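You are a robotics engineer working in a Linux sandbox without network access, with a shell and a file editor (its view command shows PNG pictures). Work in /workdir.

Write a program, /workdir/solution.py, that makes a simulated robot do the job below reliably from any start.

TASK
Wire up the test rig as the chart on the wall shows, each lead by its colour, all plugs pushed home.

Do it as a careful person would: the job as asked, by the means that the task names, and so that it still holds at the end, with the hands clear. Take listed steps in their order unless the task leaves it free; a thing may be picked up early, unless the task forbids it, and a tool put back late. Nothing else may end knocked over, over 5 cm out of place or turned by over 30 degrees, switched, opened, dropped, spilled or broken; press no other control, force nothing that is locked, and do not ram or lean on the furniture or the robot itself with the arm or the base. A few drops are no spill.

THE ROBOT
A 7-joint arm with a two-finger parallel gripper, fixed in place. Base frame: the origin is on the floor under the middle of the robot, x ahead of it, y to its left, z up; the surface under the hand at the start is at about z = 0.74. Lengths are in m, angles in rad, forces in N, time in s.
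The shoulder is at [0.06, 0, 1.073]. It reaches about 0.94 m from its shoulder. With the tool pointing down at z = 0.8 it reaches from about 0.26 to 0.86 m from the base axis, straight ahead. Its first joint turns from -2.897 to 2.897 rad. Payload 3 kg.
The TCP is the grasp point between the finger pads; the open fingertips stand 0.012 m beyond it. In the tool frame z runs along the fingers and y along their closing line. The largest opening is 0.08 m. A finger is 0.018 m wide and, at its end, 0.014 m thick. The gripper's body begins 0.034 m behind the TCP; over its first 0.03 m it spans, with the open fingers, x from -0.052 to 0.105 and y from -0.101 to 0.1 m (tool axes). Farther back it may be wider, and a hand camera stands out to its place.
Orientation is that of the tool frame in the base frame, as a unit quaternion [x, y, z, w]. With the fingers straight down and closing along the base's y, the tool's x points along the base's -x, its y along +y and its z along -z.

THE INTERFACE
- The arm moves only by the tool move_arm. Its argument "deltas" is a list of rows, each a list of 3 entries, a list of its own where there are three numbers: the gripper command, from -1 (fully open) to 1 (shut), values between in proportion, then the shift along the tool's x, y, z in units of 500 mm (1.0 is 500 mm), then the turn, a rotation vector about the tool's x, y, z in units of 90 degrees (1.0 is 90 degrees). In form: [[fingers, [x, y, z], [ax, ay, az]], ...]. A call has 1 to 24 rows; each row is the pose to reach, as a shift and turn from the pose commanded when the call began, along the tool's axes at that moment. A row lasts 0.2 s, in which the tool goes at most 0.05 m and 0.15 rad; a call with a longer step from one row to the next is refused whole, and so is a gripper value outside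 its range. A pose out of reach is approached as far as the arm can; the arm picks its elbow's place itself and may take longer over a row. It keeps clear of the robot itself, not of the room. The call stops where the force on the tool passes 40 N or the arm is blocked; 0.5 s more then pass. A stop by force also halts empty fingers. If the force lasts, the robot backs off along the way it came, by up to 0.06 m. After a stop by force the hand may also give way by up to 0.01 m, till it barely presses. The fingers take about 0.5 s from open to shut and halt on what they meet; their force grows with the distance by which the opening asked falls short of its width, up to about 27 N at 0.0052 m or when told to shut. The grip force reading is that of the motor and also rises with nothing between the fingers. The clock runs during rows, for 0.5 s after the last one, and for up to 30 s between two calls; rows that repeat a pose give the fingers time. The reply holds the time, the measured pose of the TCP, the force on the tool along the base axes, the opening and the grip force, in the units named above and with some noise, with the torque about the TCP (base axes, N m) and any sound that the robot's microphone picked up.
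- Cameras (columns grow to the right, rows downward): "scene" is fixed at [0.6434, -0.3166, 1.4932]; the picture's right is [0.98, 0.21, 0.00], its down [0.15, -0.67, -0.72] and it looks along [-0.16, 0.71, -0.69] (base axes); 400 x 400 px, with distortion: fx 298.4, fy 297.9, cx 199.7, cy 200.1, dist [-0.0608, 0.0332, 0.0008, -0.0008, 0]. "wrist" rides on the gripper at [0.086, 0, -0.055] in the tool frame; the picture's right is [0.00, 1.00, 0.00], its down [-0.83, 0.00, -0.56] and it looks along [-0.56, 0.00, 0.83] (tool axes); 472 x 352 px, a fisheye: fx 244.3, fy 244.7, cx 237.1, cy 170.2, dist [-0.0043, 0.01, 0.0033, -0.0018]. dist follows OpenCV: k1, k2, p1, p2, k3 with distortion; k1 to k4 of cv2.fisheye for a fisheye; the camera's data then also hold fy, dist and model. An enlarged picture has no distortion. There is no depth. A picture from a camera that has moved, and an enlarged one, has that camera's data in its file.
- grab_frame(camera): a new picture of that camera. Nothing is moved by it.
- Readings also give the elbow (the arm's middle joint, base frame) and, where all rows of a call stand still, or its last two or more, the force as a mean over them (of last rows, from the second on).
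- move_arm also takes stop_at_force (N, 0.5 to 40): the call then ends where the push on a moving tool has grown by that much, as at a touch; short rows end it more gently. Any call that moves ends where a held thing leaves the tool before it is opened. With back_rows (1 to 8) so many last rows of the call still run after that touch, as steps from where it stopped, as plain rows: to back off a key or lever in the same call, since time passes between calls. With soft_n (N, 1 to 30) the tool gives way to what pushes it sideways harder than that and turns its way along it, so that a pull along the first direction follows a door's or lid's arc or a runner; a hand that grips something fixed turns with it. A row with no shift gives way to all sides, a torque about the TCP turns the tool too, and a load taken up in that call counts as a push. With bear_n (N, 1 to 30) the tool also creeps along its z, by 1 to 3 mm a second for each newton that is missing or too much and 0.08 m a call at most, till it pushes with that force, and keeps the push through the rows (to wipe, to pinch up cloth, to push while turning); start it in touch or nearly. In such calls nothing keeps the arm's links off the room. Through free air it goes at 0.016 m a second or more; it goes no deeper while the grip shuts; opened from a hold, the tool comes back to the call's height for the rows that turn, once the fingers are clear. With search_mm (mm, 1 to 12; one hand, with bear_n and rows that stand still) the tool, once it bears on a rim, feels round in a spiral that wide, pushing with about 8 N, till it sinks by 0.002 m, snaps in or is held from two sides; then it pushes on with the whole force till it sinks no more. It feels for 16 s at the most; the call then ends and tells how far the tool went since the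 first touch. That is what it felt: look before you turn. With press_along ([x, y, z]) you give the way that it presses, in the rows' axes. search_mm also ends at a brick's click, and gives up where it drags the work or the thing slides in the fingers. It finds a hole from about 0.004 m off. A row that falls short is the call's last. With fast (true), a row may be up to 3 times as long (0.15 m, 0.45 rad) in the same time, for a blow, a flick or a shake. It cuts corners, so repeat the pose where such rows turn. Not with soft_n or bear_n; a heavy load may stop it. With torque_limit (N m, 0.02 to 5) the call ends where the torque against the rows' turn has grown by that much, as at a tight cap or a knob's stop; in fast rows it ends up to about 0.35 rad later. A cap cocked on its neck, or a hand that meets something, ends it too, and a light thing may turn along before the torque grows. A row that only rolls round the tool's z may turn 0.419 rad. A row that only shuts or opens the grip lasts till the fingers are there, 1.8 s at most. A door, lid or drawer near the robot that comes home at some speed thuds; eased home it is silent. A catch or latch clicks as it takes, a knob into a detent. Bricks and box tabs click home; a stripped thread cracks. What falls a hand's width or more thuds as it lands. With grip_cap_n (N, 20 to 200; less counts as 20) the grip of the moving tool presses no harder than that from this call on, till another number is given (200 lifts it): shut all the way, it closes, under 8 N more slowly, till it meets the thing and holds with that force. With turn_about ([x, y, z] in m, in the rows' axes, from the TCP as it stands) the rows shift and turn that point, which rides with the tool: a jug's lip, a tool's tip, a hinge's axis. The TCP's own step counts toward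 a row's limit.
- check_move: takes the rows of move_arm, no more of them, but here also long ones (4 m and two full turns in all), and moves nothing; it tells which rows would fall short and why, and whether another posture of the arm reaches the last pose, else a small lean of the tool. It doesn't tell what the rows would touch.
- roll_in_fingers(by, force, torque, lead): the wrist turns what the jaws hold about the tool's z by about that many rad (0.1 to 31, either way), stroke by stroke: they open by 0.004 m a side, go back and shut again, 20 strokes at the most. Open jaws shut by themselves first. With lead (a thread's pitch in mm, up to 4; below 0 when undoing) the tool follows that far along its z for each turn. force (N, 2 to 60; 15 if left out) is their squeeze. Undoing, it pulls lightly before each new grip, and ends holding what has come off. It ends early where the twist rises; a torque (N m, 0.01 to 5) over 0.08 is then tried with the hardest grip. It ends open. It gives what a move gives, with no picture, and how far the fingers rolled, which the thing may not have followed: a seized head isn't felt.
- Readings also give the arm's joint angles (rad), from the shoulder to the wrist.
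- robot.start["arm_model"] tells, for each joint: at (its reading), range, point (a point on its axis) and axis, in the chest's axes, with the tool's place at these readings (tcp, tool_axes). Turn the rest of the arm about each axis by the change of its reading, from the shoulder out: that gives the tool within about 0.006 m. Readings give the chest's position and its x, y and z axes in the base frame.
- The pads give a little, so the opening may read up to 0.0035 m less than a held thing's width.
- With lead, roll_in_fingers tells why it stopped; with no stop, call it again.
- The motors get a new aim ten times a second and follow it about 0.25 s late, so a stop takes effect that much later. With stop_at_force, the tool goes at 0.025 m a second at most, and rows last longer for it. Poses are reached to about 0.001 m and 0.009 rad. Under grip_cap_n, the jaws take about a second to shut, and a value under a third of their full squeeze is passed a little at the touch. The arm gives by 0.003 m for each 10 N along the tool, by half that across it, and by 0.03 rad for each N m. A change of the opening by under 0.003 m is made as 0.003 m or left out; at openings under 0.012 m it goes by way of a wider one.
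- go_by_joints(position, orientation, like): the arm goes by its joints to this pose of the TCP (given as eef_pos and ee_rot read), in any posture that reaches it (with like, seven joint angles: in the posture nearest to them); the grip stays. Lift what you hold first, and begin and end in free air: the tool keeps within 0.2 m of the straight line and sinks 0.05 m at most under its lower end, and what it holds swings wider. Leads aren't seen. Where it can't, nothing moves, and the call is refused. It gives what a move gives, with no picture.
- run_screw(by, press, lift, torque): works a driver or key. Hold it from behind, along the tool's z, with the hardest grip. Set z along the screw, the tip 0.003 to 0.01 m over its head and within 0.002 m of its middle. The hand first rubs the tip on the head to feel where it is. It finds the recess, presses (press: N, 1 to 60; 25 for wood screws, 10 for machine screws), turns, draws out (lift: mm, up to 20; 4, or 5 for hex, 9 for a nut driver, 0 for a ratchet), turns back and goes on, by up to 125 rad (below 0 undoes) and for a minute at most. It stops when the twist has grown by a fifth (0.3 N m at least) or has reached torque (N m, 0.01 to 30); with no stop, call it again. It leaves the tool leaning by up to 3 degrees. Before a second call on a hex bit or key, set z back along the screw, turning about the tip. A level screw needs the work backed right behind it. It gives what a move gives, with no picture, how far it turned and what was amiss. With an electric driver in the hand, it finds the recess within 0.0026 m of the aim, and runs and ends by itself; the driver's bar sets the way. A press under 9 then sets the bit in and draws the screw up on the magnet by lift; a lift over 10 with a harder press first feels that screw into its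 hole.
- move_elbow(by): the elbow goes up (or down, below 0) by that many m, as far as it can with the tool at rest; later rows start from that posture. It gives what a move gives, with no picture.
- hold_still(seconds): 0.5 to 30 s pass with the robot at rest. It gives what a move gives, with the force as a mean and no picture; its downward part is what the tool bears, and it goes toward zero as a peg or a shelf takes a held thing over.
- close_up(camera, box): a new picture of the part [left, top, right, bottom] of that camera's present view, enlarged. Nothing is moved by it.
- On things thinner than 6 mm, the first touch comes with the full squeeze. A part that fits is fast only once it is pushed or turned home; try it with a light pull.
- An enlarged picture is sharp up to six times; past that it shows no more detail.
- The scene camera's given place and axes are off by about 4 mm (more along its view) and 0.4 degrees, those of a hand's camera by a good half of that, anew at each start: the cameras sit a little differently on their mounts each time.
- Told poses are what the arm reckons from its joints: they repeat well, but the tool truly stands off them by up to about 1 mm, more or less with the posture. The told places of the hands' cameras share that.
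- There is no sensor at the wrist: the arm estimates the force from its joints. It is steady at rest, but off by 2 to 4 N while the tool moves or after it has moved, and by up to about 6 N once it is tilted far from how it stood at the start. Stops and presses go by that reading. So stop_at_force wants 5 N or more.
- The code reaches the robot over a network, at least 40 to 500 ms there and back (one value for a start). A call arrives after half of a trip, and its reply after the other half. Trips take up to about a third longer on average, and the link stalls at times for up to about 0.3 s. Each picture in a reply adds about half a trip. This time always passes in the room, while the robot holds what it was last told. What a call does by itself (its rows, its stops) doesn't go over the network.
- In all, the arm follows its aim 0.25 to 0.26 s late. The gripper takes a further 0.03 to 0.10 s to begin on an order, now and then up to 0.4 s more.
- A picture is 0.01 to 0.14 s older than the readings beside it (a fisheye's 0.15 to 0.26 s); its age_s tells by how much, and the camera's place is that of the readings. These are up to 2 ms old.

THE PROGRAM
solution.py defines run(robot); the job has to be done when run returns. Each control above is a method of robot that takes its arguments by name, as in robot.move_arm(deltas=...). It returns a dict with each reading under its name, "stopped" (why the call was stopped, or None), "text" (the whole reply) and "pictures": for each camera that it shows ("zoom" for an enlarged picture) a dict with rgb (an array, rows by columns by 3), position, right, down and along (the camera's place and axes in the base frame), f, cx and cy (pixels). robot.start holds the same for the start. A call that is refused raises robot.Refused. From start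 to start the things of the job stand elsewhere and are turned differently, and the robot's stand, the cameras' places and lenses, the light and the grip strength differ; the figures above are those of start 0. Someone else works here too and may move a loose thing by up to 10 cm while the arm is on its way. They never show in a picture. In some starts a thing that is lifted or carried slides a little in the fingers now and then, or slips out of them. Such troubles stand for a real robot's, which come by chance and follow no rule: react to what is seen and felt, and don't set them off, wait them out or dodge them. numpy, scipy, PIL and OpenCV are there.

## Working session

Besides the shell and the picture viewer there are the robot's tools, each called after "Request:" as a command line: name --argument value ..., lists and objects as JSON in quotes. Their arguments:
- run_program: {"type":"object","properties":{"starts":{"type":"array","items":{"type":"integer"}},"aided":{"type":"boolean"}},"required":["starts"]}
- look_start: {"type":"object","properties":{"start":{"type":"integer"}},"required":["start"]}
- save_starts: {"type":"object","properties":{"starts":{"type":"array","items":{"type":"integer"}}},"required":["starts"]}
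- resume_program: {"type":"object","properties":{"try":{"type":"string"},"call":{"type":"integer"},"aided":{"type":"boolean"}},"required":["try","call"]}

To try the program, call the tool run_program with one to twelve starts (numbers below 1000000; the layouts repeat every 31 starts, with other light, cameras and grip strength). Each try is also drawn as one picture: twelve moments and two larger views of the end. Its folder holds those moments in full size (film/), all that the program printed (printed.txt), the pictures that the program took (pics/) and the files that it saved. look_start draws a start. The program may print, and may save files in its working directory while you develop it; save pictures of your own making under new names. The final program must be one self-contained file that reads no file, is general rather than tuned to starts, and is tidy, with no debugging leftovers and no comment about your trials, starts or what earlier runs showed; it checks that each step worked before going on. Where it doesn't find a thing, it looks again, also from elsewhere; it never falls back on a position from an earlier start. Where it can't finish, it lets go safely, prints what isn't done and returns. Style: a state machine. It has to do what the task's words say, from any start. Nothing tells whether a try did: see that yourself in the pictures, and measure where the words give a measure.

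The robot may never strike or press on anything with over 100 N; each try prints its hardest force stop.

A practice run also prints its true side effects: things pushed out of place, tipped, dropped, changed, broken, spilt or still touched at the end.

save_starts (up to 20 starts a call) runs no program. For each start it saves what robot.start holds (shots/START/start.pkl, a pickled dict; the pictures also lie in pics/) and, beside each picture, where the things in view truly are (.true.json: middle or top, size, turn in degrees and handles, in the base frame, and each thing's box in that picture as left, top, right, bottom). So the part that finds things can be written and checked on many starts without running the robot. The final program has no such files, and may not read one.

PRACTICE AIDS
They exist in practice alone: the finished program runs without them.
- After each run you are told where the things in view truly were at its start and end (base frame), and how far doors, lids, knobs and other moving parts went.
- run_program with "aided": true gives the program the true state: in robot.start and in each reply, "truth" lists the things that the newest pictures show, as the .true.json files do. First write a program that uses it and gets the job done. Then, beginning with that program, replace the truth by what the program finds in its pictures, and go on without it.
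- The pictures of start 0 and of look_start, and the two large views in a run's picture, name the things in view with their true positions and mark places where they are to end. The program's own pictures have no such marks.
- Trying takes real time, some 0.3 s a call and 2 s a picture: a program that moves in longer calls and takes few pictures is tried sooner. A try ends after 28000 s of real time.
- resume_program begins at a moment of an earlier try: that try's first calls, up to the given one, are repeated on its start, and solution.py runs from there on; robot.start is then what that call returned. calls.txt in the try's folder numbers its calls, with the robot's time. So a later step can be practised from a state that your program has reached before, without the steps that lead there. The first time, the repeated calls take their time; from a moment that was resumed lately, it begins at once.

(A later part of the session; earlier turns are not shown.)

```bash
cd /workdir && cat src/40_planning.py src/45_order.py
```

```text
# ---------------------------------------------------------------- planning

# hold is the pose in the hand of what it takes.
Grasp = namedtuple("Grasp", "pose opening width hold cost")
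PUSH_BEYOND = 0.006
TOW_SLOPE = 0.8


def finger_solids(opening):
    """The corners of the two fingers, in the hand frame."""
    levels = ((-FINGER_END, FINGER_THICKNESS), (0.004, FINGER_THICKNESS), (0.024, 0.024), (0.034, 0.026))
    return [np.vstack([box((-FINGER_HALF, side * opening / 2, z), (FINGER_HALF, side * (opening / 2 + thickness), z))[::2]
                       for z, thickness in levels]) for side in (-1, 1)]


HAND_POINTS = np.vstack([
    points([[-0.017], [0.017], [-0.028], [0.028]], np.linspace(-0.101, 0.101, 13),
           [[0.034], [0.034], [0.1], [0.1]]).reshape(-1, 3),                            # body
    points([[-0.0964], [-0.11]], [-0.013, 0.013], [[0.048], [0.069]]).reshape(-1, 3),   # camera
    points(0.052, [-0.018, 0, 0.018], [[0.041], [0.08]]).reshape(-1, 3),                # box on the far side
    box((-0.05, -0.05, 0.2), (0.05, 0.05, 0.29))])                                      # wrist


class Workspace:
    """Where the hand can go, in the rig frame."""

    def __init__(self, rig):
        self.shoulder = rig.inverse()(SHOULDER)
        self.table = 0.7 * max(TABLE_HEIGHT - rig.p[2], 0)   # how far it may lie above where it was seen

    def swing(self, pose):
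        return wrap(pose.yaw - bearing(pose.p - self.shoulder))

    def spare_reach(self, pose):
        x, y, z = pose.inverse()(self.shoulder)
        return ARM_LENGTH - np.hypot(z - WRIST_ABOVE, np.hypot(x, y) - WRIST_ASIDE)

    @staticmethod
    def clearance(pose, opening):
        places = pose(np.vstack([HAND_POINTS, *finger_solids(opening)]))[:, None]
        low, high = np.array(FIXTURES).transpose(1, 0, 2)
        return np.maximum(low - places, places - high).max(2).min()

    def allows(self, pose, opening, margin):
        return (SWING_RANGE[0] < self.swing(pose) < SWING_RANGE[1] and self.spare_reach(pose) > 0
                and norm((pose.p - self.shoulder)[:2]) > NEAREST and self.clearance(pose, opening) > margin)

    def within_reach(self, pose):
        """The pose, drawn in towards the robot or put out from its body as far as need be."""
        outward = (pose.p - self.shoulder)[:2]
        too_far = max(-1.1 * self.spare_reach(pose), 0)
        too_near = max(NEAREST + 0.01 + 0.04 * ramp(pose.p[2], 0.015, 0.08) - norm(outward), 0)
        return pose.shifted(*(too_near - too_far) * outward / norm(outward))

    def lean(self, pose, pivot):
        """The least tilt about a pivot, 0.07 rad at most, that brings a pose within reach."""
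        axis = np.cross(pose.R[:, 2], self.shoulder - pivot) * (1, 1, 0)
        for angle in np.linspace(0, 0.07, 15):
            tilt = Pose(pivot, Rotation.from_rotvec(angle * axis / norm(axis)).as_matrix()) * Pose(-pivot)
            if self.spare_reach(tilt * pose) > 0:
                break
        return tilt

    def steps(self, start, goal, stride):
        """Poses from start to goal; the hand turns the way that its wrist allows."""
        first, last = (np.r_[pose.p, bearing(pose.p - self.shoulder) + self.swing(pose), pose.pitch, pose.roll]
                       for pose in (start, goal))
        count = int(max(norm((last - first)[:3]) / stride, norm((last - first)[3:]) / 0.125)) + 1
        return [Pose(row[:3], attitude(*row[3:])) for row in np.linspace(first, last, count + 1)[1:]]

    def route(self, start, goal, opening, height):
        """Waypoints that rise to a height, cross clear of the fixtures and come down on the goal."""
        best, most = None, -np.inf
        for rise, back in product((0, 0.03, 0.07), (0, 0.06, 0.12)):
            up, over = (pose.shifted(z=max(height + rise - pose.p[2], 0)) for pose in (start, goal))
            way = [up, up.shifted(x=-back), over.shifted(x=-back), over] if back else [up, over]
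            room = min(self.clearance(pose, opening) for a, b in zip(way, way[1:]) for pose in self.steps(a, b, 0.02))
            if room > most + 0.001:
                best, most = way, room
            if room > 0.008:
                break
        return best + [goal]

    def viewpoint(self, eye, yaw, pitch, opening):
        """A hand pose, turned nearly as asked, that has the camera at or near a place."""
        towards = (self.shoulder - eye) / norm(self.shoulder - eye)
        options = product(np.arange(0, 0.3, 0.015), (0, 0.02, 0.05), (1, 0.7, 0.4, 0), (0, 0.15, 0.3))
        for nearer, higher, share, lean in sorted(options, key=lambda o: 25 * (o[0] + o[1]) + abs(yaw) * (1 - o[2]) + o[3]):
            turn = attitude(yaw * share, pitch + lean)
            pose = Pose(eye + nearer * towards - turn @ CAMERA_IN_HAND, turn).shifted(z=higher)
            if pose.p[2] > 0.05 and self.allows(pose, opening, 0.008):
                return pose
        raise Stuck("no place to look from")


def clutter_cost(clutter, turn, along, width, gap, floor):
    """How much lies on a plug or where the fingers come down and close, in weighted square millimetres."""
    def count(cells, margin):
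        x, y = (cells @ attitude(turn)[:2, :2]).T
        return np.sum((np.abs(x - along) < FINGER_HALF + margin) & (np.abs(y) > width / 2 + 0.0015)
                      & (np.abs(y) < width / 2 + gap + FINGER_THICKNESS + margin))
    flat = count(clutter.flat, 0.001) if floor < CORD_THICKNESS else 0
    return 0.6 * flat + 0.6 * count(clutter.high, 0.0) + 2 * count(clutter.thick, 0.001)


def shunning(pose, shunned):
    """The cost of a hand pose for being like those that led to nothing."""
    return sum(25 * ramp(norm(pose.p - other.p) + 0.02 * pose.angle_to(other), 0.010, 0.002) for other in shunned)


def plan_grasp(space, plug, socket, clutter, shunned):
    """The best way to take a plug so that it can be pushed into its socket, or None."""
    width, height, _ = plug.kind.body
    if abs(np.cos(plug.pose.roll)) < 0.7 and width > height:
        return None
    level = Pose((*plug.pose.p[:2], 0), attitude(plug.pose.yaw))
    rest = Pose((0, 0, plug.pose.p[2]), attitude(0, plug.pose.pitch))
    flank = rest(points(np.arange(-0.0115, 0.012, 0.001)[:, None], 0, np.arange(0.0005 - height / 2, height / 2, 0.001)))
    lowest = max(space.table + 0.0015, plug.pose.p[2] - 0.006)
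    pushed = home_pose(socket).shifted(x=PUSH_BEYOND)
    options = []
    for pitch, floor, along in product(np.radians([-12, -6, 0, 6, 12, 18, 24, 29, 32]),
                                       {lowest, max(lowest, CORD_THICKNESS + 0.0006)}, np.linspace(-0.010, 0, 6)):
        tips = Pose((along, 0, floor + FINGER_HALF * abs(np.sin(pitch))), attitude(0, pitch))
        hand = tips * Pose((0, 0, FINGER_END))
        touch = tips.inverse()(flank)
        area = np.sum((np.abs(touch[..., 0]) < FINGER_HALF) & (touch[..., 2] > 0))
        hold = hand.inverse() * rest
        short = max(-space.spare_reach(pushed * hold.inverse()), 0)
        room = min(space.clearance(home_pose(socket) * Pose(R=attitude(0, slip)) * hold.inverse(), width) for slip in (0, -0.06))
        if area < 50 or short > 0.008 or room < 0.0015:
            continue
        cost = 900 / area + 250 * abs(along + 0.002) + 2000 * short + 10 * max(hold.pitch, 0)
        for turn, gap in product(np.radians([0, 12, 24, 36]), (0.004, 0.003, 0.002)):
            spread = gap + BODY_HALF * np.sin(turn)
            back = -np.copysign(turn, plug.pose.yaw)
            options.append((cost + 50 * turn + (0.0055 / gap) ** 2 + clutter_cost(clutter, back, along, width, spread, floor),
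                            level * Pose(R=attitude(back)) * hand, hold, width + 2 * spread))
    best = None
    for cost, pose, hold, opening in sorted(options, key=lambda option: option[0]):
        if best and cost >= best.cost:
            break
        cost += shunning(pose, shunned)
        if (not best or cost < best.cost) and space.allows(pose, opening, 0.0012):
            best = Grasp(pose, opening, width, hold, cost)
    return best


def plan_cord_grasps(space, view, lead, links, shunned):
    """The ways to pinch a cord that a close-up shows, best first; links gives each choice of link its cost.

    The x axis of the hold runs along the cord, from the lead's first end to its second.
    """
    across = np.linspace(-0.010, 0.010, 41)
    fingertips = points(np.arange(-0.010, 0.0105, 0.001)[:, None], np.r_[-22:-4, 5:23] * 0.001, 0)
    grasps = []
    for link, cost in links.items():
        cord = Pose((*lead.cord[link], CORD_THICKNESS / 2), attitude(bearing(lead.cord[link + 1] - lead.cord[link - 1])))
        profile = view.at(view.paint[lead.colour], cord(points([[-0.003], [0], [0.003]], across, 0))).mean(0)
        if profile.max() < 0.6:
            continue
        cord = cord * Pose((0, np.average(across, weights=profile ** 2), 0))
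        cost += 0.5 * view.at(np.maximum(view.things > 0.5, view.hidden), cord(fingertips), 1.0).sum()
        overhang = TABLE_FRONT - cord.p[0]
        droop = 0.3 * overhang if overhang > 0.03 else 0
        opening = 0.014 + droop / 2
        for flip in (0, np.pi):
            pose = Pose((*cord.p[:2], space.table + FINGER_END + 0.0008 - droop), attitude(cord.yaw + flip))
            if space.allows(pose, opening, 0.0005):
                grasps.append(Grasp(pose, opening, CORD_THICKNESS, pose.inverse() * cord,
                                    cost + abs(space.swing(pose)) + shunning(pose, shunned)))
    return sorted(grasps, key=lambda grasp: grasp.cost)


def towing(start, tips, goal):
    """The way that tows a lead by its middle, its plugs trailing on their tips, till they lie ahead of the goal."""
    def arc(pose, pivot):
        return [pose.shifted(*(pivot - pose.p[:2]) * (1 - np.cos(angle)), HALF_LEAD * np.sin(angle))
                for angle in np.linspace(0, TOW_SLOPE, 4)]
    target = goal.p[:2] + (HALF_LEAD - 0.005, 0)
    up, down = arc(start, tips), arc(goal, target)[::-1]
    ahead = HALF_LEAD * np.cos(TOW_SLOPE) * heading(bearing(np.minimum(target - tips, (-0.02, np.inf))))
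    side = TABLE_HALF - 0.05
    return up + [Pose((x, np.clip(y, -side, side), down[0].p[2]), goal.R) for x, y in (tips + ahead, target + ahead)] + down


# ---------------------------------------------------------------- the order of work

# A wired lead hangs in a loop in front of its sockets and would trap loose plugs there, so some
# leads are first laid aside, along the table's front edge. Costs are counted in such moves.
ASIDE_X, ASIDE_HALF_WIDTH, ASIDE_CHOICES = -0.224, 0.037, 5
FORBIDDEN = 50


def u_shape(x, left, right):
    """The cord of a lead whose plugs lie side by side and face the rig."""
    side = np.linspace(1, -1, LINKS + 1)
    spread = np.sign(side) * np.interp(abs(side), (0, 0.17, 1), (0, 0.022, (left - right) / 2))
    back = np.interp(abs(side), (0, 0.07, 1), (0.146, 0.144, 0))
    return np.stack([x - BODY_HALF - BOOT_LENGTH - back, (left + right) / 2 + spread], 1)


def crowding(places, cord):
    """The cost of a lead lying where the fingers have to get at each of the places."""
    return 0.5 * ramp(distances(places, cord), 0.03, 0.014) + 2 * ramp(distances(places, plug_places(cord)), 0.045, 0.027)


def touching(cord, other):
    return ramp(distances(np.vstack([cord, plug_places(cord)]), other).min(), 0.016, 0.008)


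def burden(upper, lower):
    """The cost of one lead lying on a loose one, or round its plugs."""
    squeeze = (1, 0.7)   # a loop strays sideways more than lengthways
    loop = np.float32(np.vstack([upper, plug_places(upper)[::-1]]) * squeeze)
    depths = np.array([cv2.pointPolygonTest(loop, tuple(place * squeeze), True) for place in plug_places(lower)])
    return 2.5 * ramp(depths, -0.03, -0.012).sum() + 0.5 * touching(upper, lower)


def bend_between(first, second):
    """Where the middle of a cord lies when its plugs lie at two places."""
    half = np.subtract(second, first) / 2
    back = np.array([half[1], -half[0]]) * -np.copysign(1, half[1]) / (norm(half) + 1e-9)
    return first + half + back * np.sqrt(max((HALF_LEAD - 0.02) ** 2 - half @ half, 0))


def first_plug(places, sockets):
    """Which of a lead's plugs to wire first, so that it neither passes the other nor drags it along.

    Returns the cost, the plug's index, its socket and where the other plug then lies.
    """
    options = []
    for index, socket, outward in zip(np.argsort(-places[:, 1]), sockets, (-1, 1)):
        x, y = places[1 - index]
        aside = outward * (y - socket.y)
        cost = (1.5 * ramp(aside, 0.05, 0.02) + 20 * max(-aside, 0) + 1.5 * ramp(np.hypot(x, aside), 0.26, 0.34)
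                + 1.2 * ramp(aside, 0.15, 0.25) * ramp(x, -0.09, -0.05) + 2 * ramp(norm(places[0] - places[1]), 0.036, 0.028))
        swing = max(0.1 * ramp(x, -0.1, -0.2) - aside, 0)
        options.append((cost + 2 * swing, index, socket, (x, y + outward * swing)))
    return min(options)


def can_be_towed(lead):
    """Whether both plugs are seen, well apart from the cord's middle, and wouldn't be pushed ahead of it."""
    legs = np.array([plug.pose.p[:2] for plug in lead.ends]) - lead.cord[MIDDLE]
    return all(plug.match for plug in lead.ends) and norm(legs, axis=1).min() > 0.135 and abs(bearing(legs.sum(0))) < 1.9


def rank_moves(leads, fixed, moved):
    """Each move that can be made now, as (cost of the whole job after it, lead, y to lay it aside at or None to wire it).

    leads are the loose ones, fixed the cords that stay, and moved tells how often each colour has been moved.
    """
    wired, spots, shapes, moves = ASIDE_CHOICES + 1, [], [], {}
    for lead in leads:
        left, right = (socket.y for socket in lead.sockets)
        low, high = sorted((lead.cord[:, 1].mean(), (left + right) / 2))
        spots.append(np.linspace(max(low - 0.07, -0.35), min(high + 0.07, 0.35), ASIDE_CHOICES))
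        shapes.append([lead.cord, *(u_shape(ASIDE_X, y + ASIDE_HALF_WIDTH, y - ASIDE_HALF_WIDTH) for y in spots[-1]),
                       u_shape(-BODY_HALF, left, right)])
    steps = [(k, wired) for k in range(wired)] + [(0, k) for k in range(1, wired)]
    for (index, lead), (start, end) in product(enumerate(leads), steps):
        source, target = shapes[index][start], shapes[index][end]
        if end == wired:
            cost, _, socket, swung = first_plug(plug_places(source), lead.sockets)
            cost += 2 * (start == 0 and bool(lead.under - {other.colour for other in leads}))
            handled = np.vstack([plug_places(source), swung])
            way = [source[MIDDLE], bend_between(home_pose(socket).p[:2], swung), target[MIDDLE]]
        else:
            cost = 1 + moved[lead.colour] ** 2 / 3 + (0 if can_be_towed(lead) else FORBIDDEN)
            handled = np.vstack([plug_places(target), source[MIDDLE]])
            way = [plug_places(source).mean(0), plug_places(target).mean(0)]
        swept = np.linspace(way[:-1], way[1:], 20).reshape(-1, 2)
        cost = np.float32(cost + sum(crowding(handled, cord).sum() for cord in fixed))
        for other, places in zip(leads, shapes):
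            if other is not lead:
                costs = [crowding(handled, cord).sum() for cord in places]
                for k, cord in enumerate(places[:wired]):
                    costs[k] += burden(target, cord) + 0.5 * ramp(distances(plug_places(cord), swept), 0.04, 0.02).sum()
                    if start == 0 and (k > 0 or other.colour in lead.under):
                        costs[k] += (burden(cord, source) / 2 + burden(source, cord) / 3 if end == wired
                                     else FORBIDDEN * touching(cord, source))
                cost = np.add.outer(cost, np.float32(costs))
        moves[index, start, end] = cost
    to_go = np.full((wired + 1,) * len(leads), np.inf, np.float32)
    to_go.flat[-1] = 0
    for _, ((index, start, end), cost) in product(range(2 * len(leads)), moves.items()):
        by_place = np.moveaxis(to_go, index, 0)
        by_place[start] = np.minimum(by_place[start], cost + by_place[end])
    return [(np.ravel(cost + np.moveaxis(to_go, index, 0)[end])[0], leads[index], spots[index][end - 1] if end < wired else None)
            for (index, start, end), cost in moves.items() if start == 0]
```

```bash
cd /workdir && cat src/50_robot.py src/60_job.py
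```

```text
# ---------------------------------------------------------------- the robot

TOOL_TO_HAND = np.diag([-1.0, 1.0, -1.0])
FAST, CARRYING, GENTLE, CREEPING = 0.045, 0.022, 0.003, 0.002   # metres per row


class Stuck(Exception):
    """The job can't go on."""


class Arm:
    """Moves the hand by poses in the rig frame."""

    def __init__(self, robot):
        self.robot, self.reading, self.opening = robot, robot.start, MAX_OPENING
        self.sounds = set()
        self.set_rig(Pose())

    def set_rig(self, rig):
        self.rig, self.space = rig, Workspace(rig)

    @property
    def pose(self):
        turn = Rotation.from_quat(self.reading["ee_rot"]).as_matrix() @ TOOL_TO_HAND
        return self.rig.inverse() * Pose(self.reading["eef_pos"], turn)

    @property
    def force(self):
        return np.array(self.reading["ft_force"]) @ self.rig.R

    @property
    def width(self):
        return self.reading["grip_width"]

    @property
    def wound_up(self):
        return abs(self.reading["joint angles"][2]) > 1.2

    def send(self, poses, **options):
        """Run one call with a row for each pose; tells whether it ran to its end."""
        here, fingers = self.pose.inverse(), float(1 - 2 * self.opening / MAX_OPENING)
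        rows = [[fingers, (TOOL_TO_HAND @ step.p / 0.5).tolist(),
                 (TOOL_TO_HAND @ Rotation.from_matrix(step.R).as_rotvec() / (np.pi / 2)).tolist()]
                for step in (here * pose for pose in poses)]
        try:
            self.reading = self.robot.move_arm(deltas=rows, **options)
        except self.robot.Refused:   # the call before has fallen short
            return False
        self.sounds |= {sound for sound, line in product(("snap", "pop"), self.reading["text"].splitlines())
                        if line.startswith("heard") and sound in line}
        return not self.reading["stopped"]

    def move(self, waypoints, stride=FAST, **options):
        """Go through the waypoints and come to rest; tells whether nothing stopped the hand."""
        poses = [self.pose]
        for goal in waypoints:
            if norm(goal.p - poses[-1].p) + poses[-1].angle_to(goal) > 1e-6:
                poses += self.space.steps(poses[-1], goal, stride)
        poses = poses[1:] + poses[-1:]
        return all(self.send(poses[k:k + 24], **options) for k in range(0, len(poses), 24))

    def route(self, goal, height):
        return self.space.route(self.pose, goal, max(self.opening, self.width), height)

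    def haul(self, waypoints, wary):
        """Move with a lead in the hand; if it may snag, go slowly and stop at a pull."""
        if not wary:
            return self.move(waypoints, CARRYING)
        return all(self.move([goal], CARRYING, stop_at_force=8) or self.move([goal], CARRYING, stop_at_force=8)
                   for goal in waypoints)

    def settle(self, goal):
        """Go to a pose close by, as exactly as the arm can."""
        for _ in range(3):
            if norm(self.pose.p - goal.p) < 0.0004 and self.pose.angle_to(goal) < 0.01:
                break
            self.move([goal], CARRYING)

    def unwind(self):
        """Bring the elbow back over the line from the shoulder to the hand, which ends where it is."""
        place, turn = self.reading["eef_pos"], self.reading["ee_rot"]
        posture = [float(bearing(place - SHOULDER)), *EASY_POSTURE]
        with suppress(self.robot.Refused):
            self.reading = self.robot.go_by_joints(position=place, orientation=turn, like=posture)

    def set_fingers(self, opening):
        self.opening = opening
        self.send([self.pose])


class HandCamera:
    """Takes pictures with the hand camera, as views in the rig frame."""

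    def __init__(self, robot, arm):
        self.robot, self.arm, self.mount_error = robot, arm, np.zeros(3)
        self.in_hand = View(robot.start["pictures"]["wrist"], (arm.rig * arm.pose).inverse())

    def whole(self):
        return View(self.robot.grab_frame(camera="wrist")["pictures"]["wrist"], self.arm.rig.inverse(), self.mount_error)

    def close_up(self, place, radius):
        local = self.arm.pose.inverse()(place)
        size = np.array(self.in_hand.rgb.shape[1::-1])
        half = min(radius / norm(local - self.in_hand.pose.p) * self.in_hand.focal[0], size.min() / 2)
        middle = np.clip(self.in_hand.project(local), half, size - half)
        reply = self.robot.close_up(camera="wrist", box=[int(edge) for edge in (*(middle - half), *(middle + half))])
        return View(reply["pictures"]["zoom"], self.arm.rig.inverse(), self.mount_error)


# ---------------------------------------------------------------- the job

State = IntEnum("State", "FIND_RIG CALIBRATE FACE_RIG MEASURE_RIG READ_CHART SURVEY CHOOSE "
                         "INSPECT GRIP LIFT CARRY PUSH RELEASE WITHDRAW SET_DOWN "
                         "FREE_LEAD TAKE_CORD LAY_ASIDE HAUL_UP TUG VERIFY PARK DONE")
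MAX_SETBACKS, MAX_SEARCHES = 16, 5
CARRY_HEIGHT = 0.042
PARKED = Pose((-0.25, 0, 0.3))


class Job:
    """The state machine. Each state is the method of its name, which returns the next state."""

    def __init__(self, robot):
        self.robot, self.arm = robot, Arm(robot)
        self.camera = HandCamera(robot, self.arm)
        self.table_rgb = None
        self.wiring = {}             # socket: colour, as the chart has it
        self.seated = {}             # socket: the plug that is home in it
        self.leads = []              # as the last survey showed them
        self.setbacks = Counter()    # colour: tries that came to nothing
        self.stalls = Counter()      # colour: setbacks since its lead last got on
        self.moved = Counter()       # colour: times that its lead was moved by the cord
        self.pushes = Counter()      # socket: times that its plug was pushed firm
        self.searches = 0            # looks in a row that didn't show what was sought
        self.shunned = []            # grasp poses that led to nothing
        self.lead = self.plug = self.socket = self.aside = self.grasp = self.hold = self.home = None

    def run(self):
        state = State.FIND_RIG
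        while state is not State.DONE:
            try:
                state = getattr(self, state.name.lower())()
            except (Stuck, self.robot.Refused) as reason:
                self.let_go()
                if State.INSPECT <= state <= State.TUG:
                    state = self.set_back(reason)
                else:
                    print(f"Stopped in {state.name}: {reason}")
                    state = State.DONE
        self.report()

    # ------------------------------------------------------------ helpers

    def go(self, pose):
        """Travel with empty hands; after a stop, try once more higher up."""
        if not any(self.arm.move(self.arm.route(pose, height)) for height in (0.06, 0.14)):
            raise Stuck("the arm is blocked")

    def look_from(self, eye, yaw=0.0, pitch=0.0):
        self.go(self.arm.space.viewpoint(np.array(eye), yaw, pitch, self.arm.opening))

    def overlook(self):
        """Go to where the hand camera shows the whole table, with the arm in a posture that reaches all of it."""
        view = self.arm.space.viewpoint(np.array([-0.17, 0, 0.38]), 0, -0.3, self.arm.opening)
        self.go(view)
        if self.arm.wound_up:
            self.go(PARKED)
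            self.arm.unwind()
            self.go(view)

    def look_at(self, place, radius):
        """A close-up with its pixels sorted; the fingers and the seated plugs are masked."""
        view = self.camera.close_up(place, radius)
        fingers = [self.arm.pose(solid + np.sign(solid - solid.mean(0)) * 0.0005) for solid in finger_solids(self.arm.width)]
        seated = [plug.pose(part * 1.15) for plug in self.seated.values() for part in PLUG_PARTS[plug.kind][:2]]
        view.classify(self.table_rgb, norm(place - view.pose.p), fingers + seated)
        return view

    def set_back(self, why, state=State.SURVEY):
        print(f"{self.lead.colour} lead: {why}")
        self.setbacks[self.lead.colour] += 1
        self.stalls[self.lead.colour] += 1
        return state if self.arm.opening == 0 or self.lead.colour in self.colours_to_do() else State.SURVEY

    def colours_to_do(self):
        return {colour for socket, colour in self.wiring.items()
                if socket not in self.seated and self.setbacks[colour] + self.moved[colour] < MAX_SETBACKS}

    def holding(self):
        return self.arm.width > max(self.grasp.width - 0.005, 0.001)

    def haul(self, waypoints):
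        """Move what the hand holds; tells whether it arrived."""
        return self.arm.haul(waypoints, wary=bool(self.lead.under)) and self.holding()

    def pinch(self, pose):
        """Go down to a pose and shut the fingers; tells whether they hold what the grasp is for."""
        arm = self.arm
        self.shunned.append(pose)
        if arm.move([pose], GENTLE, stop_at_force=7):
            arm.settle(pose)
        if arm.pose.p[2] < pose.p[2] + 0.004:
            arm.set_fingers(0)
            if self.holding() and arm.width < self.grasp.width + 0.002:
                return True
        self.drop()
        return False

    def drop(self):
        """Open the fingers a little and rise clear of the leads."""
        if self.arm.opening == 0:
            self.arm.set_fingers(max(self.arm.width + 0.007, 0.013))
        self.arm.move([self.arm.pose.shifted(z=0.045)], CARRYING)

    def check_hold(self, least_match):
        """Look how the plug sits in the fingers; returns the view if it can be pushed in so."""
        hand = self.arm.pose
        expected = self.plug._replace(pose=hand * self.hold)
        view = self.look_at(expected.pose((0.008, 0, 0)), 0.028)
        guesses = [expected._replace(pose=expected.pose.varied([x, 0, 0, 0, tilt, 0]))
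                   for x, tilt in ((0, 0), (-0.005, 0), (0.005, 0), (0, -0.25), (0, 0.25))]
        plug = fit_plug([view], guesses[:1], GRIPPED)
        if plug.match < 0.8:
            slipped = fit_plug([view], guesses[1:], GRIPPED)
            plug = slipped if slipped.match > plug.match + 0.06 else plug
        if plug.match < least_match:
            return None
        self.hold = hand.inverse() * plug.pose
        at_home = home_pose(self.socket) * self.hold.inverse()
        space = self.arm.space
        fits = space.clearance(at_home, self.arm.width) > 0.0005 and space.spare_reach(at_home) > -0.005
        return view if fits and abs(self.arm.width - self.grasp.width + 0.0008) < 0.0013 else None

    def nearly_home(self):
        """Whether the plug has been pushed into its socket and still stands straight in it."""
        pose = self.plug.pose
        return self.pushes[self.socket] and norm(pose.p - home_pose(self.socket).p) < 0.004 and pose.R[0, 0] > np.cos(0.08)

    def check_seat(self, look_first=False):
        """Look whether the socket's plug is home; if it isn't, returns the state that sees to it.

        The more often a plug has been pushed, the likelier it is that a gap is an error of sight.
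        """
        socket = self.socket
        home = Plug(self.wiring[socket], socket.kind, home_pose(socket), np.inf)
        guesses = [home._replace(pose=home.pose.shifted(x=x)) for x in (0, -0.004)]
        seen = []
        for aside in [None] * look_first + [0, 0.04, -0.04]:
            if aside is not None:
                self.look_from((-0.09, socket.y + aside, 0.14))
            seen.append(fit_plug([self.look_at(home.pose.p, 0.03)], guesses, SEATED, 0.003))
            if seen[-1].match > 0.5 and home.pose.p[0] - seen[-1].pose.p[0] < 0.0006 * (1 + min(self.pushes[socket], 3)):
                self.seated[socket] = home
                return None
        self.seated.pop(socket, None)
        self.plug = max(seen, key=lambda plug: plug.match)
        return self.set_back("a plug isn't home", State.INSPECT if self.plug.match > 0.5 else State.SURVEY)

    def moves(self):
        loose = [lead for lead in self.leads if lead.colour in self.colours_to_do() and not self.seated.keys() & lead.sockets]
        fixed = [lead.cord for lead in self.leads if all(lead is not other for other in loose)]
        return rank_moves(loose, fixed, self.moved)

    def aside_pose(self, grasp):
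        """Where the hand lets go of the cord's middle. The side of the lead that is up stays up."""
        cord = self.lead.cord
        bend = wrap(bearing(cord[MIDDLE + 5] - cord[MIDDLE]) - bearing(cord[MIDDLE] - cord[MIDDLE - 5]))
        leg = min(HALF_LEAD - 0.022, *(norm(plug.pose.p - grasp.pose.p) + 0.02 for plug in self.lead.ends))
        turn = attitude(-np.copysign(np.pi / 2, bend) - grasp.hold.yaw)
        return self.arm.space.within_reach(Pose((ASIDE_X - leg, self.aside, FINGER_END + 0.002), turn))

    def free_place(self):
        """A hand pose that lays the held plug on a bare part of the table, facing the rig if it can."""
        held, lead = self.arm.pose * self.hold, self.lead
        cord = lead.cord if norm(lead.cord[0] - cord_end(self.plug)) > norm(lead.cord[-1] - cord_end(self.plug)) else lead.cord[::-1]
        partner, origin = plug_places(cord)
        outward = 1 if self.socket == lead.sockets[0] else -1
        places = np.array(list(product(np.arange(-0.26, -0.075, 0.01), np.arange(-0.39, 0.395, 0.01))))
        costs = (sum(crowding(places, other.cord) for other in self.leads if other is not lead)
                 + crowding(places, cord[:MIDDLE]) + 3 * norm(places - held.p[:2], axis=1)
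                 + 2 * ramp(norm(places - origin, axis=1), 0.04, 0.02) + 9 * ramp(norm(places - partner, axis=1), 0.22, 0.4)
                 + ramp(outward * (places[:, 1] - partner[1]), 0.04, 0))
        for x, y in places[np.argsort(costs)]:
            yaw = np.sign(y - partner[1]) * ramp(partner[0] - x, 0.05, 0.2)
            pose = Pose((x, y, 0), attitude(yaw)) * self.hold.inverse()
            pose = Pose(pose.p, attitude(pose.yaw, np.clip(pose.pitch, -0.2, 0.55)))
            corners = np.vstack([*finger_solids(self.arm.width), self.hold(np.vstack(PLUG_PARTS[self.plug.kind]))])
            pose = pose.shifted(z=0.0012 - pose(corners)[:, 2].min())
            if self.arm.space.allows(pose, self.arm.width + 0.008, 0.001):
                return pose
        raise Stuck("no place to lay the plug down")

    def let_go(self):
        """Lower what the hand holds, open it and raise it."""
        if self.arm.opening == 0:
            self.arm.move([self.arm.pose.shifted(z=0.017 - self.arm.pose.p[2])], GENTLE, stop_at_force=6)
        self.drop()
        self.arm.move([self.arm.pose.shifted(z=max(0.15 - self.arm.pose.p[2], 0))])

    def report(self):
        missing = [f"{colour} plug into socket {SOCKETS.index(socket) + 1} from the left"
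                   for socket, colour in self.wiring.items() if socket not in self.seated]
        if not self.wiring:
            print("Not done: no lead is plugged in.")
        elif missing:
            print("Not done: " + "; ".join(missing) + ".")
< truncated lines 307-372 >
...tings else (rig, ())
        if len(agreeing) >= 7:
            self.arm.set_rig(rig)
            self.searches = 0
            return State.READ_CHART
        self.searches += 1
        if self.searches > 2:
            raise Stuck("the sockets aren't to be seen")
        return State.FACE_RIG

    def read_chart(self):
        """Read the chart till two readings from different places agree."""
        readings = []
        for eye in ((-0.2, 0.04, 0.33), (-0.2, -0.04, 0.35), (-0.17, -0.1, 0.33), (-0.17, 0.1, 0.37), (-0.22, 0, 0.3)):
            self.look_from(eye, pitch=0.8)
            wiring = read_chart([self.camera.close_up((WALL, y, 0.27), 0.2) for y in (0.14, -0.14)])
            if wiring and wiring in readings:
                self.wiring = wiring
                return State.SURVEY
            readings.append(wiring)
        raise Stuck("the chart can't be read")

    def survey(self):
        """Find the plugs from above, trace the cords and see which lead lies on which."""
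        wanted = self.colours_to_do()
        if not wanted or self.searches > MAX_SEARCHES or "pop" in self.arm.sounds:
            return State.VERIFY
        self.arm.opening = MAX_OPENING
        kinds = {colour: socket.kind for socket, colour in self.wiring.items()}
        found, paints = [], dict.fromkeys(kinds, 0)
        self.overlook()
        for closer, y in product(range(1 + bool(self.searches)), (0.3, 0, -0.3)):
            if closer:
                self.look_from((*(-0.17, y) + (0.04, 0.08) * heading(2 * self.searches), 0.33), pitch=-0.45)
            middle = np.array([-0.17, y, 0])
            view = self.look_at(middle, 0.19)
            for colour in kinds:
                paints[colour] = np.maximum(paints[colour], view.at(view.paint[colour] * view.before_rig, MAP))
            for colour in sorted(wanted):
                found += find_plugs(view, colour, kinds[colour], middle, 0.19)
        plugs, self.leads = distinct([*self.seated.values(), *found]), []
        for colour in kinds:
            own = [plug for plug in plugs if plug.colour == colour]
            if own:
                self.leads.append(find_lead(paints, [socket for socket in SOCKETS if self.wiring[socket] == colour], own))
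        for upper, lower in permutations(self.leads, 2):
            if lies_on(paints, upper, lower):
                lower.under.add(upper.colour)
        unseen = wanted - {lead.colour for lead in self.leads}
        self.searches = self.searches + 1 if unseen == wanted or (unseen and not self.searches) else 0
        return State.SURVEY if self.searches else State.CHOOSE

    def choose(self):
        """Finish a lead that is begun, or else make the move that leaves the least to do."""
        begun = [lead for lead in self.leads if lead.colour in self.colours_to_do() and self.seated.keys() & lead.sockets]
        if begun:
            self.lead, self.aside = min(begun, key=lambda lead: self.setbacks[lead.colour] // 3), None
            self.plug, (self.socket,) = self.lead.ends[1], set(self.lead.sockets) - set(self.seated)
        else:
            _, self.lead, self.aside = min(self.moves(), key=lambda move: move[0] + 0.1 * self.setbacks[move[1].colour])
            places = np.array([plug.pose.p[:2] for plug in self.lead.ends])
            _, index, self.socket, _ = first_plug(places, self.lead.sockets)
            if not self.lead.ends[index].match:   # out of sight
                index, (self.socket,) = 1 - index, set(self.lead.sockets) - {self.socket}
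            self.plug = self.lead.ends[index]
        if self.aside is not None:
            return State.TAKE_CORD
        return State.FREE_LEAD if self.stalls[self.lead.colour] % 3 == 2 else State.INSPECT

    def inspect(self):
        """Look at the plug from close by, from three sides if it lies among others, and plan the grasp."""
        plug, space = self.plug, self.arm.space
        yaw = np.clip(plug.pose.yaw, -1.6, 1.6)
        around = Pose(plug.pose.p, attitude(yaw))
        self.look_from(around((-0.035, 0, 0.15)), yaw, -0.1)
        views = [self.look_at(plug.pose.p, 0.045)]
        if norm(plug.pose.p - home_pose(self.socket).p) > 0.012:
            plugs = [other for other in find_plugs(views[0], plug.colour, plug.kind, plug.pose.p, 0.035)
                     if norm(other.pose.p - plug.pose.p) < (0.015 if plug.match > 0.62 else 0.04)]
            if not plugs:
                return self.set_back("the plug isn't where it was seen")
            plug = max(plugs, key=lambda other: other.match - 15 * norm(other.pose.p - plug.pose.p))
        clutter = find_clutter(views, plug)
        plain = plug.match > 0.85 and abs(plug.pose.roll) < 0.1 and clutter_cost(clutter, 0, -0.002, 0, 0.015, 0) < 3
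        if not plain or self.stalls[plug.colour]:
            for side in (-1, 1):
                self.look_from(around((-0.05 + 0.03 * side, 0.075 * side, 0.135)), yaw, -0.1)
                views.append(self.look_at(plug.pose.p, 0.045))
            plug = fit_plug(views, resting_guesses(plug), ANYHOW)
            clutter = find_clutter(views, plug)
            if plug.match < 0.5:
                return self.set_back("the plug doesn't show clearly")
        self.plug = plug
        self.grasp = plan_grasp(space, plug, self.socket, with_seated(clutter, plug, self.seated.values()), self.shunned)
        if self.grasp and self.grasp.cost < 50 + 15 * self.setbacks[plug.colour]:
            return State.GRIP
        return self.set_back("the fingers can't get at the plug", State.FREE_LEAD)

    def grip(self):
        """Look once more from just above the plug, then go down and shut the fingers on it."""
        arm, pose = self.arm, self.grasp.pose
        arm.opening = self.grasp.opening
        self.go(pose.shifted(z=0.03))
        seen = fit_plug([self.look_at(self.plug.pose.p, 0.03)], [self.plug], LYING)
        ahead, aside, _ = self.plug.pose.inverse()(seen.pose.p)
        if seen.match < 0.4 or abs(ahead) > 0.006 or abs(aside) > 0.004 or seen.pose.angle_to(self.plug.pose) > 0.15:
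            return self.set_back("the plug has moved")
        if not self.pinch(pose * Pose((0, aside, 0))):
            return self.set_back("the fingers didn't get the plug alone")
        self.hold = self.grasp.hold.shifted(*(pose.p - arm.pose.p) @ pose.R * (1, 0, 1))
        if not self.nearly_home():
            return State.LIFT
        self.home = arm.pose.shifted(x=-BODY_HALF - self.plug.pose.p[0])
        return State.PUSH

    def lift(self):
        """Raise the plug, first backing it out of a socket or from under a cord, and look how it is held."""
        tip = self.plug.pose([(BODY_HALF + 0.004, 0, 0)])[:, :2]
        if tip[0, 0] > BOARD_FRONT - 0.002:
            self.arm.move([self.arm.pose.shifted(x=-0.012)], GENTLE)
        pose = self.arm.pose
        if any(distances(tip, lead.cord)[0] < 0.014 for lead in self.leads if lead is not self.lead):
            pose = pose.shifted(*-0.02 * heading(np.clip(self.plug.pose.yaw, -1.5, 1.5)))
        up = pose.shifted(z=CARRY_HEIGHT - (pose * self.hold).p[2])
        if self.haul([pose.shifted(z=0.008), up.shifted(x=min(-0.04 - up.p[0], 0))]) and self.check_hold(0.35):
            return State.CARRY
        return self.set_back("the plug didn't come up in good order", State.SET_DOWN)

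    def carry(self):
        """Bring the plug in front of its socket, where one picture shows both."""
        arm = self.arm
        before = home_pose(self.socket).shifted(x=-0.019 - self.plug.kind.tip_length) * self.hold.inverse()
        above = before.shifted(z=CARRY_HEIGHT - SOCKET_HEIGHT)
        arrived = self.haul(arm.route(above, above.p[2])) and arm.haul([before], wary=True) and self.holding()
        view = self.check_hold(0.5) if arrived else None
        if not view:
            return self.set_back("the plug didn't get to the socket in good order", State.SET_DOWN)
        hole, place = home_pose(self.socket), find_socket(view, self.socket, 0.0025)
        if place is not None:
            hole = hole.shifted(y=place[1] - self.socket.y, z=0.5 * (place[2] - SOCKET_HEIGHT))
        home = hole * self.hold.inverse()
        self.home = arm.space.lean(home.shifted(x=PUSH_BEYOND), hole((BODY_HALF + 0.005, 0, 0))) * home
        arm.settle(self.home.shifted(x=-self.plug.kind.tip_length - 0.003))
        return State.PUSH if self.holding() else self.set_back("the plug slipped out", State.WITHDRAW)

    def push(self):
        """Push the plug straight in till it snaps and stands firm."""
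        arm, home = self.arm, self.home
        free = arm.force[0]
        arm.sounds.discard("snap")
        going = arm.move([home.shifted(x=PUSH_BEYOND)], CREEPING, stop_at_force=28)
        if not going and "snap" not in arm.sounds and arm.pose.p[0] > home.p[0] - 0.005:
            going = arm.move([home.shifted(x=PUSH_BEYOND)], CREEPING, stop_at_force=36)
        for _ in range(5):
            if not going or free - arm.force[0] > (20 if "snap" in arm.sounds else 32) or arm.pose.p[0] > home.p[0] + 0.004:
                break
            going = arm.move([arm.pose.shifted(x=0.0015)], CREEPING)
        short = home.p[0] - arm.pose.p[0]
        arm.move([arm.pose.shifted(x=-max(free - arm.force[0] - 5, 0) / ARM_STIFFNESS)])
        if "snap" in arm.sounds or (self.holding() and short < (0.002 if self.nearly_home() else 0.001)):
            self.pushes[self.socket] += 1
            return State.RELEASE
        return self.set_back("the plug didn't go in", State.WITHDRAW)

    def release(self):
        """Let go of the plug, rise and look whether it is home."""
        arm = self.arm
        arm.set_fingers(self.grasp.width + 0.006)
        arm.move([arm.pose.shifted(x=-0.002, z=0.012), arm.pose.shifted(x=-0.01, z=0.04)], CARRYING)
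        self.stalls[self.plug.colour], self.shunned = 0, []
        return self.check_seat(look_first=True) or State.SURVEY

    def withdraw(self):
        """Draw a plug that didn't go in back from the socket."""
        self.arm.move([self.arm.pose.shifted(x=-0.025)], GENTLE)
        return State.SET_DOWN

    def set_down(self):
        """Lay the held plug on a bare part of the table; if its cord is caught, lay it where it is."""
        arm = self.arm
        if self.holding():
            pose = self.free_place()
            above = pose.shifted(z=CARRY_HEIGHT - 0.006)
            arm.haul(arm.route(above, above.p[2]), wary=True)
            arm.move([arm.pose.shifted(z=pose.p[2] - arm.pose.p[2])], GENTLE, stop_at_force=7)
        self.drop()
        return State.SURVEY

    def free_lead(self):
        """Decide how to get at an awkward plug: lay its whole lead aside or tug it out by its cord."""
        moves = [(cost, y) for cost, lead, y in self.moves() if lead is self.lead and y is not None and cost < FORBIDDEN]
        self.aside = min(moves)[1] if moves else None
        return State.TAKE_CORD

    def take_cord(self):
        """Pinch the cord where it lies free: in its middle to lay the lead aside, or else near the plug."""
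        lead, space = self.lead, self.arm.space
        if self.aside is not None:
            best, spread = MIDDLE, 3
        else:
            nearer_start = norm(lead.cord[0] - cord_end(self.plug)) < norm(lead.cord[-1] - cord_end(self.plug))
            best, spread = (1 if nearer_start else LINKS - 1), 10
        links = {link: 30 * abs(link - best) / spread for link in range(1, LINKS) if abs(link - best) <= spread}
        place = np.r_[lead.cord[list(links)].mean(0), 0]
        self.look_from(place + (-0.02, 0, 0.2), pitch=-0.2)
        grasps = plan_cord_grasps(space, self.look_at(place, 0.07), lead, links, self.shunned)
        if self.aside is not None:
            grasps = [grasp for grasp in grasps if space.allows(self.aside_pose(grasp), grasp.opening, 0)]
            if not grasps or grasps[0].cost > 50:
                self.aside = None
                return self.set_back("the fingers can't get at the cord's middle", State.TAKE_CORD)
        if not grasps:
            return self.set_back("the fingers can't get at the cord")
        self.grasp = grasps[0]
        self.arm.opening = self.grasp.opening
        self.go(self.grasp.pose.shifted(z=0.03))
        self.moved[lead.colour] += 1
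        if not self.pinch(self.grasp.pose):
            return self.set_back("the fingers didn't get the cord alone")
        self.stalls[lead.colour] = 0
        if self.aside is not None:
            return State.LAY_ASIDE
        return State.HAUL_UP if hangs_down(lead) and not self.seated.keys() & lead.sockets else State.TUG

    def lay_aside(self):
        """Tow the lead to the table's front edge and lay it out there, its plugs facing the rig."""
        arm = self.arm
        tips = np.mean([plug.pose((BODY_HALF, 0, 0))[:2] for plug in self.lead.ends], 0)
        way = [arm.space.within_reach(pose) for pose in towing(arm.pose, tips, self.aside_pose(self.grasp))]
        if not self.haul(way):
            self.set_back("it didn't come away freely")
            if self.holding():
                arm.haul([arm.pose.shifted(z=0.025 - arm.pose.p[2])], wary=True)
        self.drop()
        return State.SURVEY

    def haul_up(self):
        """Raise a lead that hangs over the table's edge till all of it is clear, and lay it along the table."""
        arm, length = self.arm, 2 * HALF_LEAD
        pose, inward = arm.pose, -np.copysign(1, arm.pose.p[1])
        foot = Pose((ASIDE_X, np.clip(pose.p[1], -0.28, 0.28), FINGER_END + 0.004), pose.R)
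        way = [pose.shifted(z=length)] + [foot.shifted(y=0.6 * inward * length * (1 - np.cos(angle)), z=length * np.cos(angle))
                                          for angle in np.linspace(0, np.pi / 2, 5)]
        if arm.haul([arm.space.within_reach(pose) for pose in way], wary=True):
            self.drop()
            return State.SURVEY
        raise Stuck("it is caught")

    def tug(self):
        """Draw the plug back by its cord, out of whatever it lies in."""
        pose, plug = self.arm.pose, self.plug
        self.hold = pose.inverse() * Pose((*plug.pose.p[:2], plug.kind.body[1] / 2), attitude(plug.pose.yaw))
        self.arm.haul([pose.shifted(z=0.008), pose.shifted(*-0.03 * heading(plug.pose.yaw), 0.015)], wary=True)
        return State.SET_DOWN

    def verify(self):
        """Look along the row once more; a plug that has come out is taken up again."""
        self.arm.opening = MAX_OPENING
        for socket in sorted(self.seated):
            self.socket, self.lead = socket, next(lead for lead in self.leads if socket in lead.sockets)
            remedy = self.check_seat()
            if remedy:
                return remedy
        self.arm.sounds.clear()
        return State.SURVEY if self.colours_to_do() and self.searches <= MAX_SEARCHES else State.PARK

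    def park(self):
        self.go(PARKED)
        return State.DONE


def run(robot):
    Job(robot).run()
```

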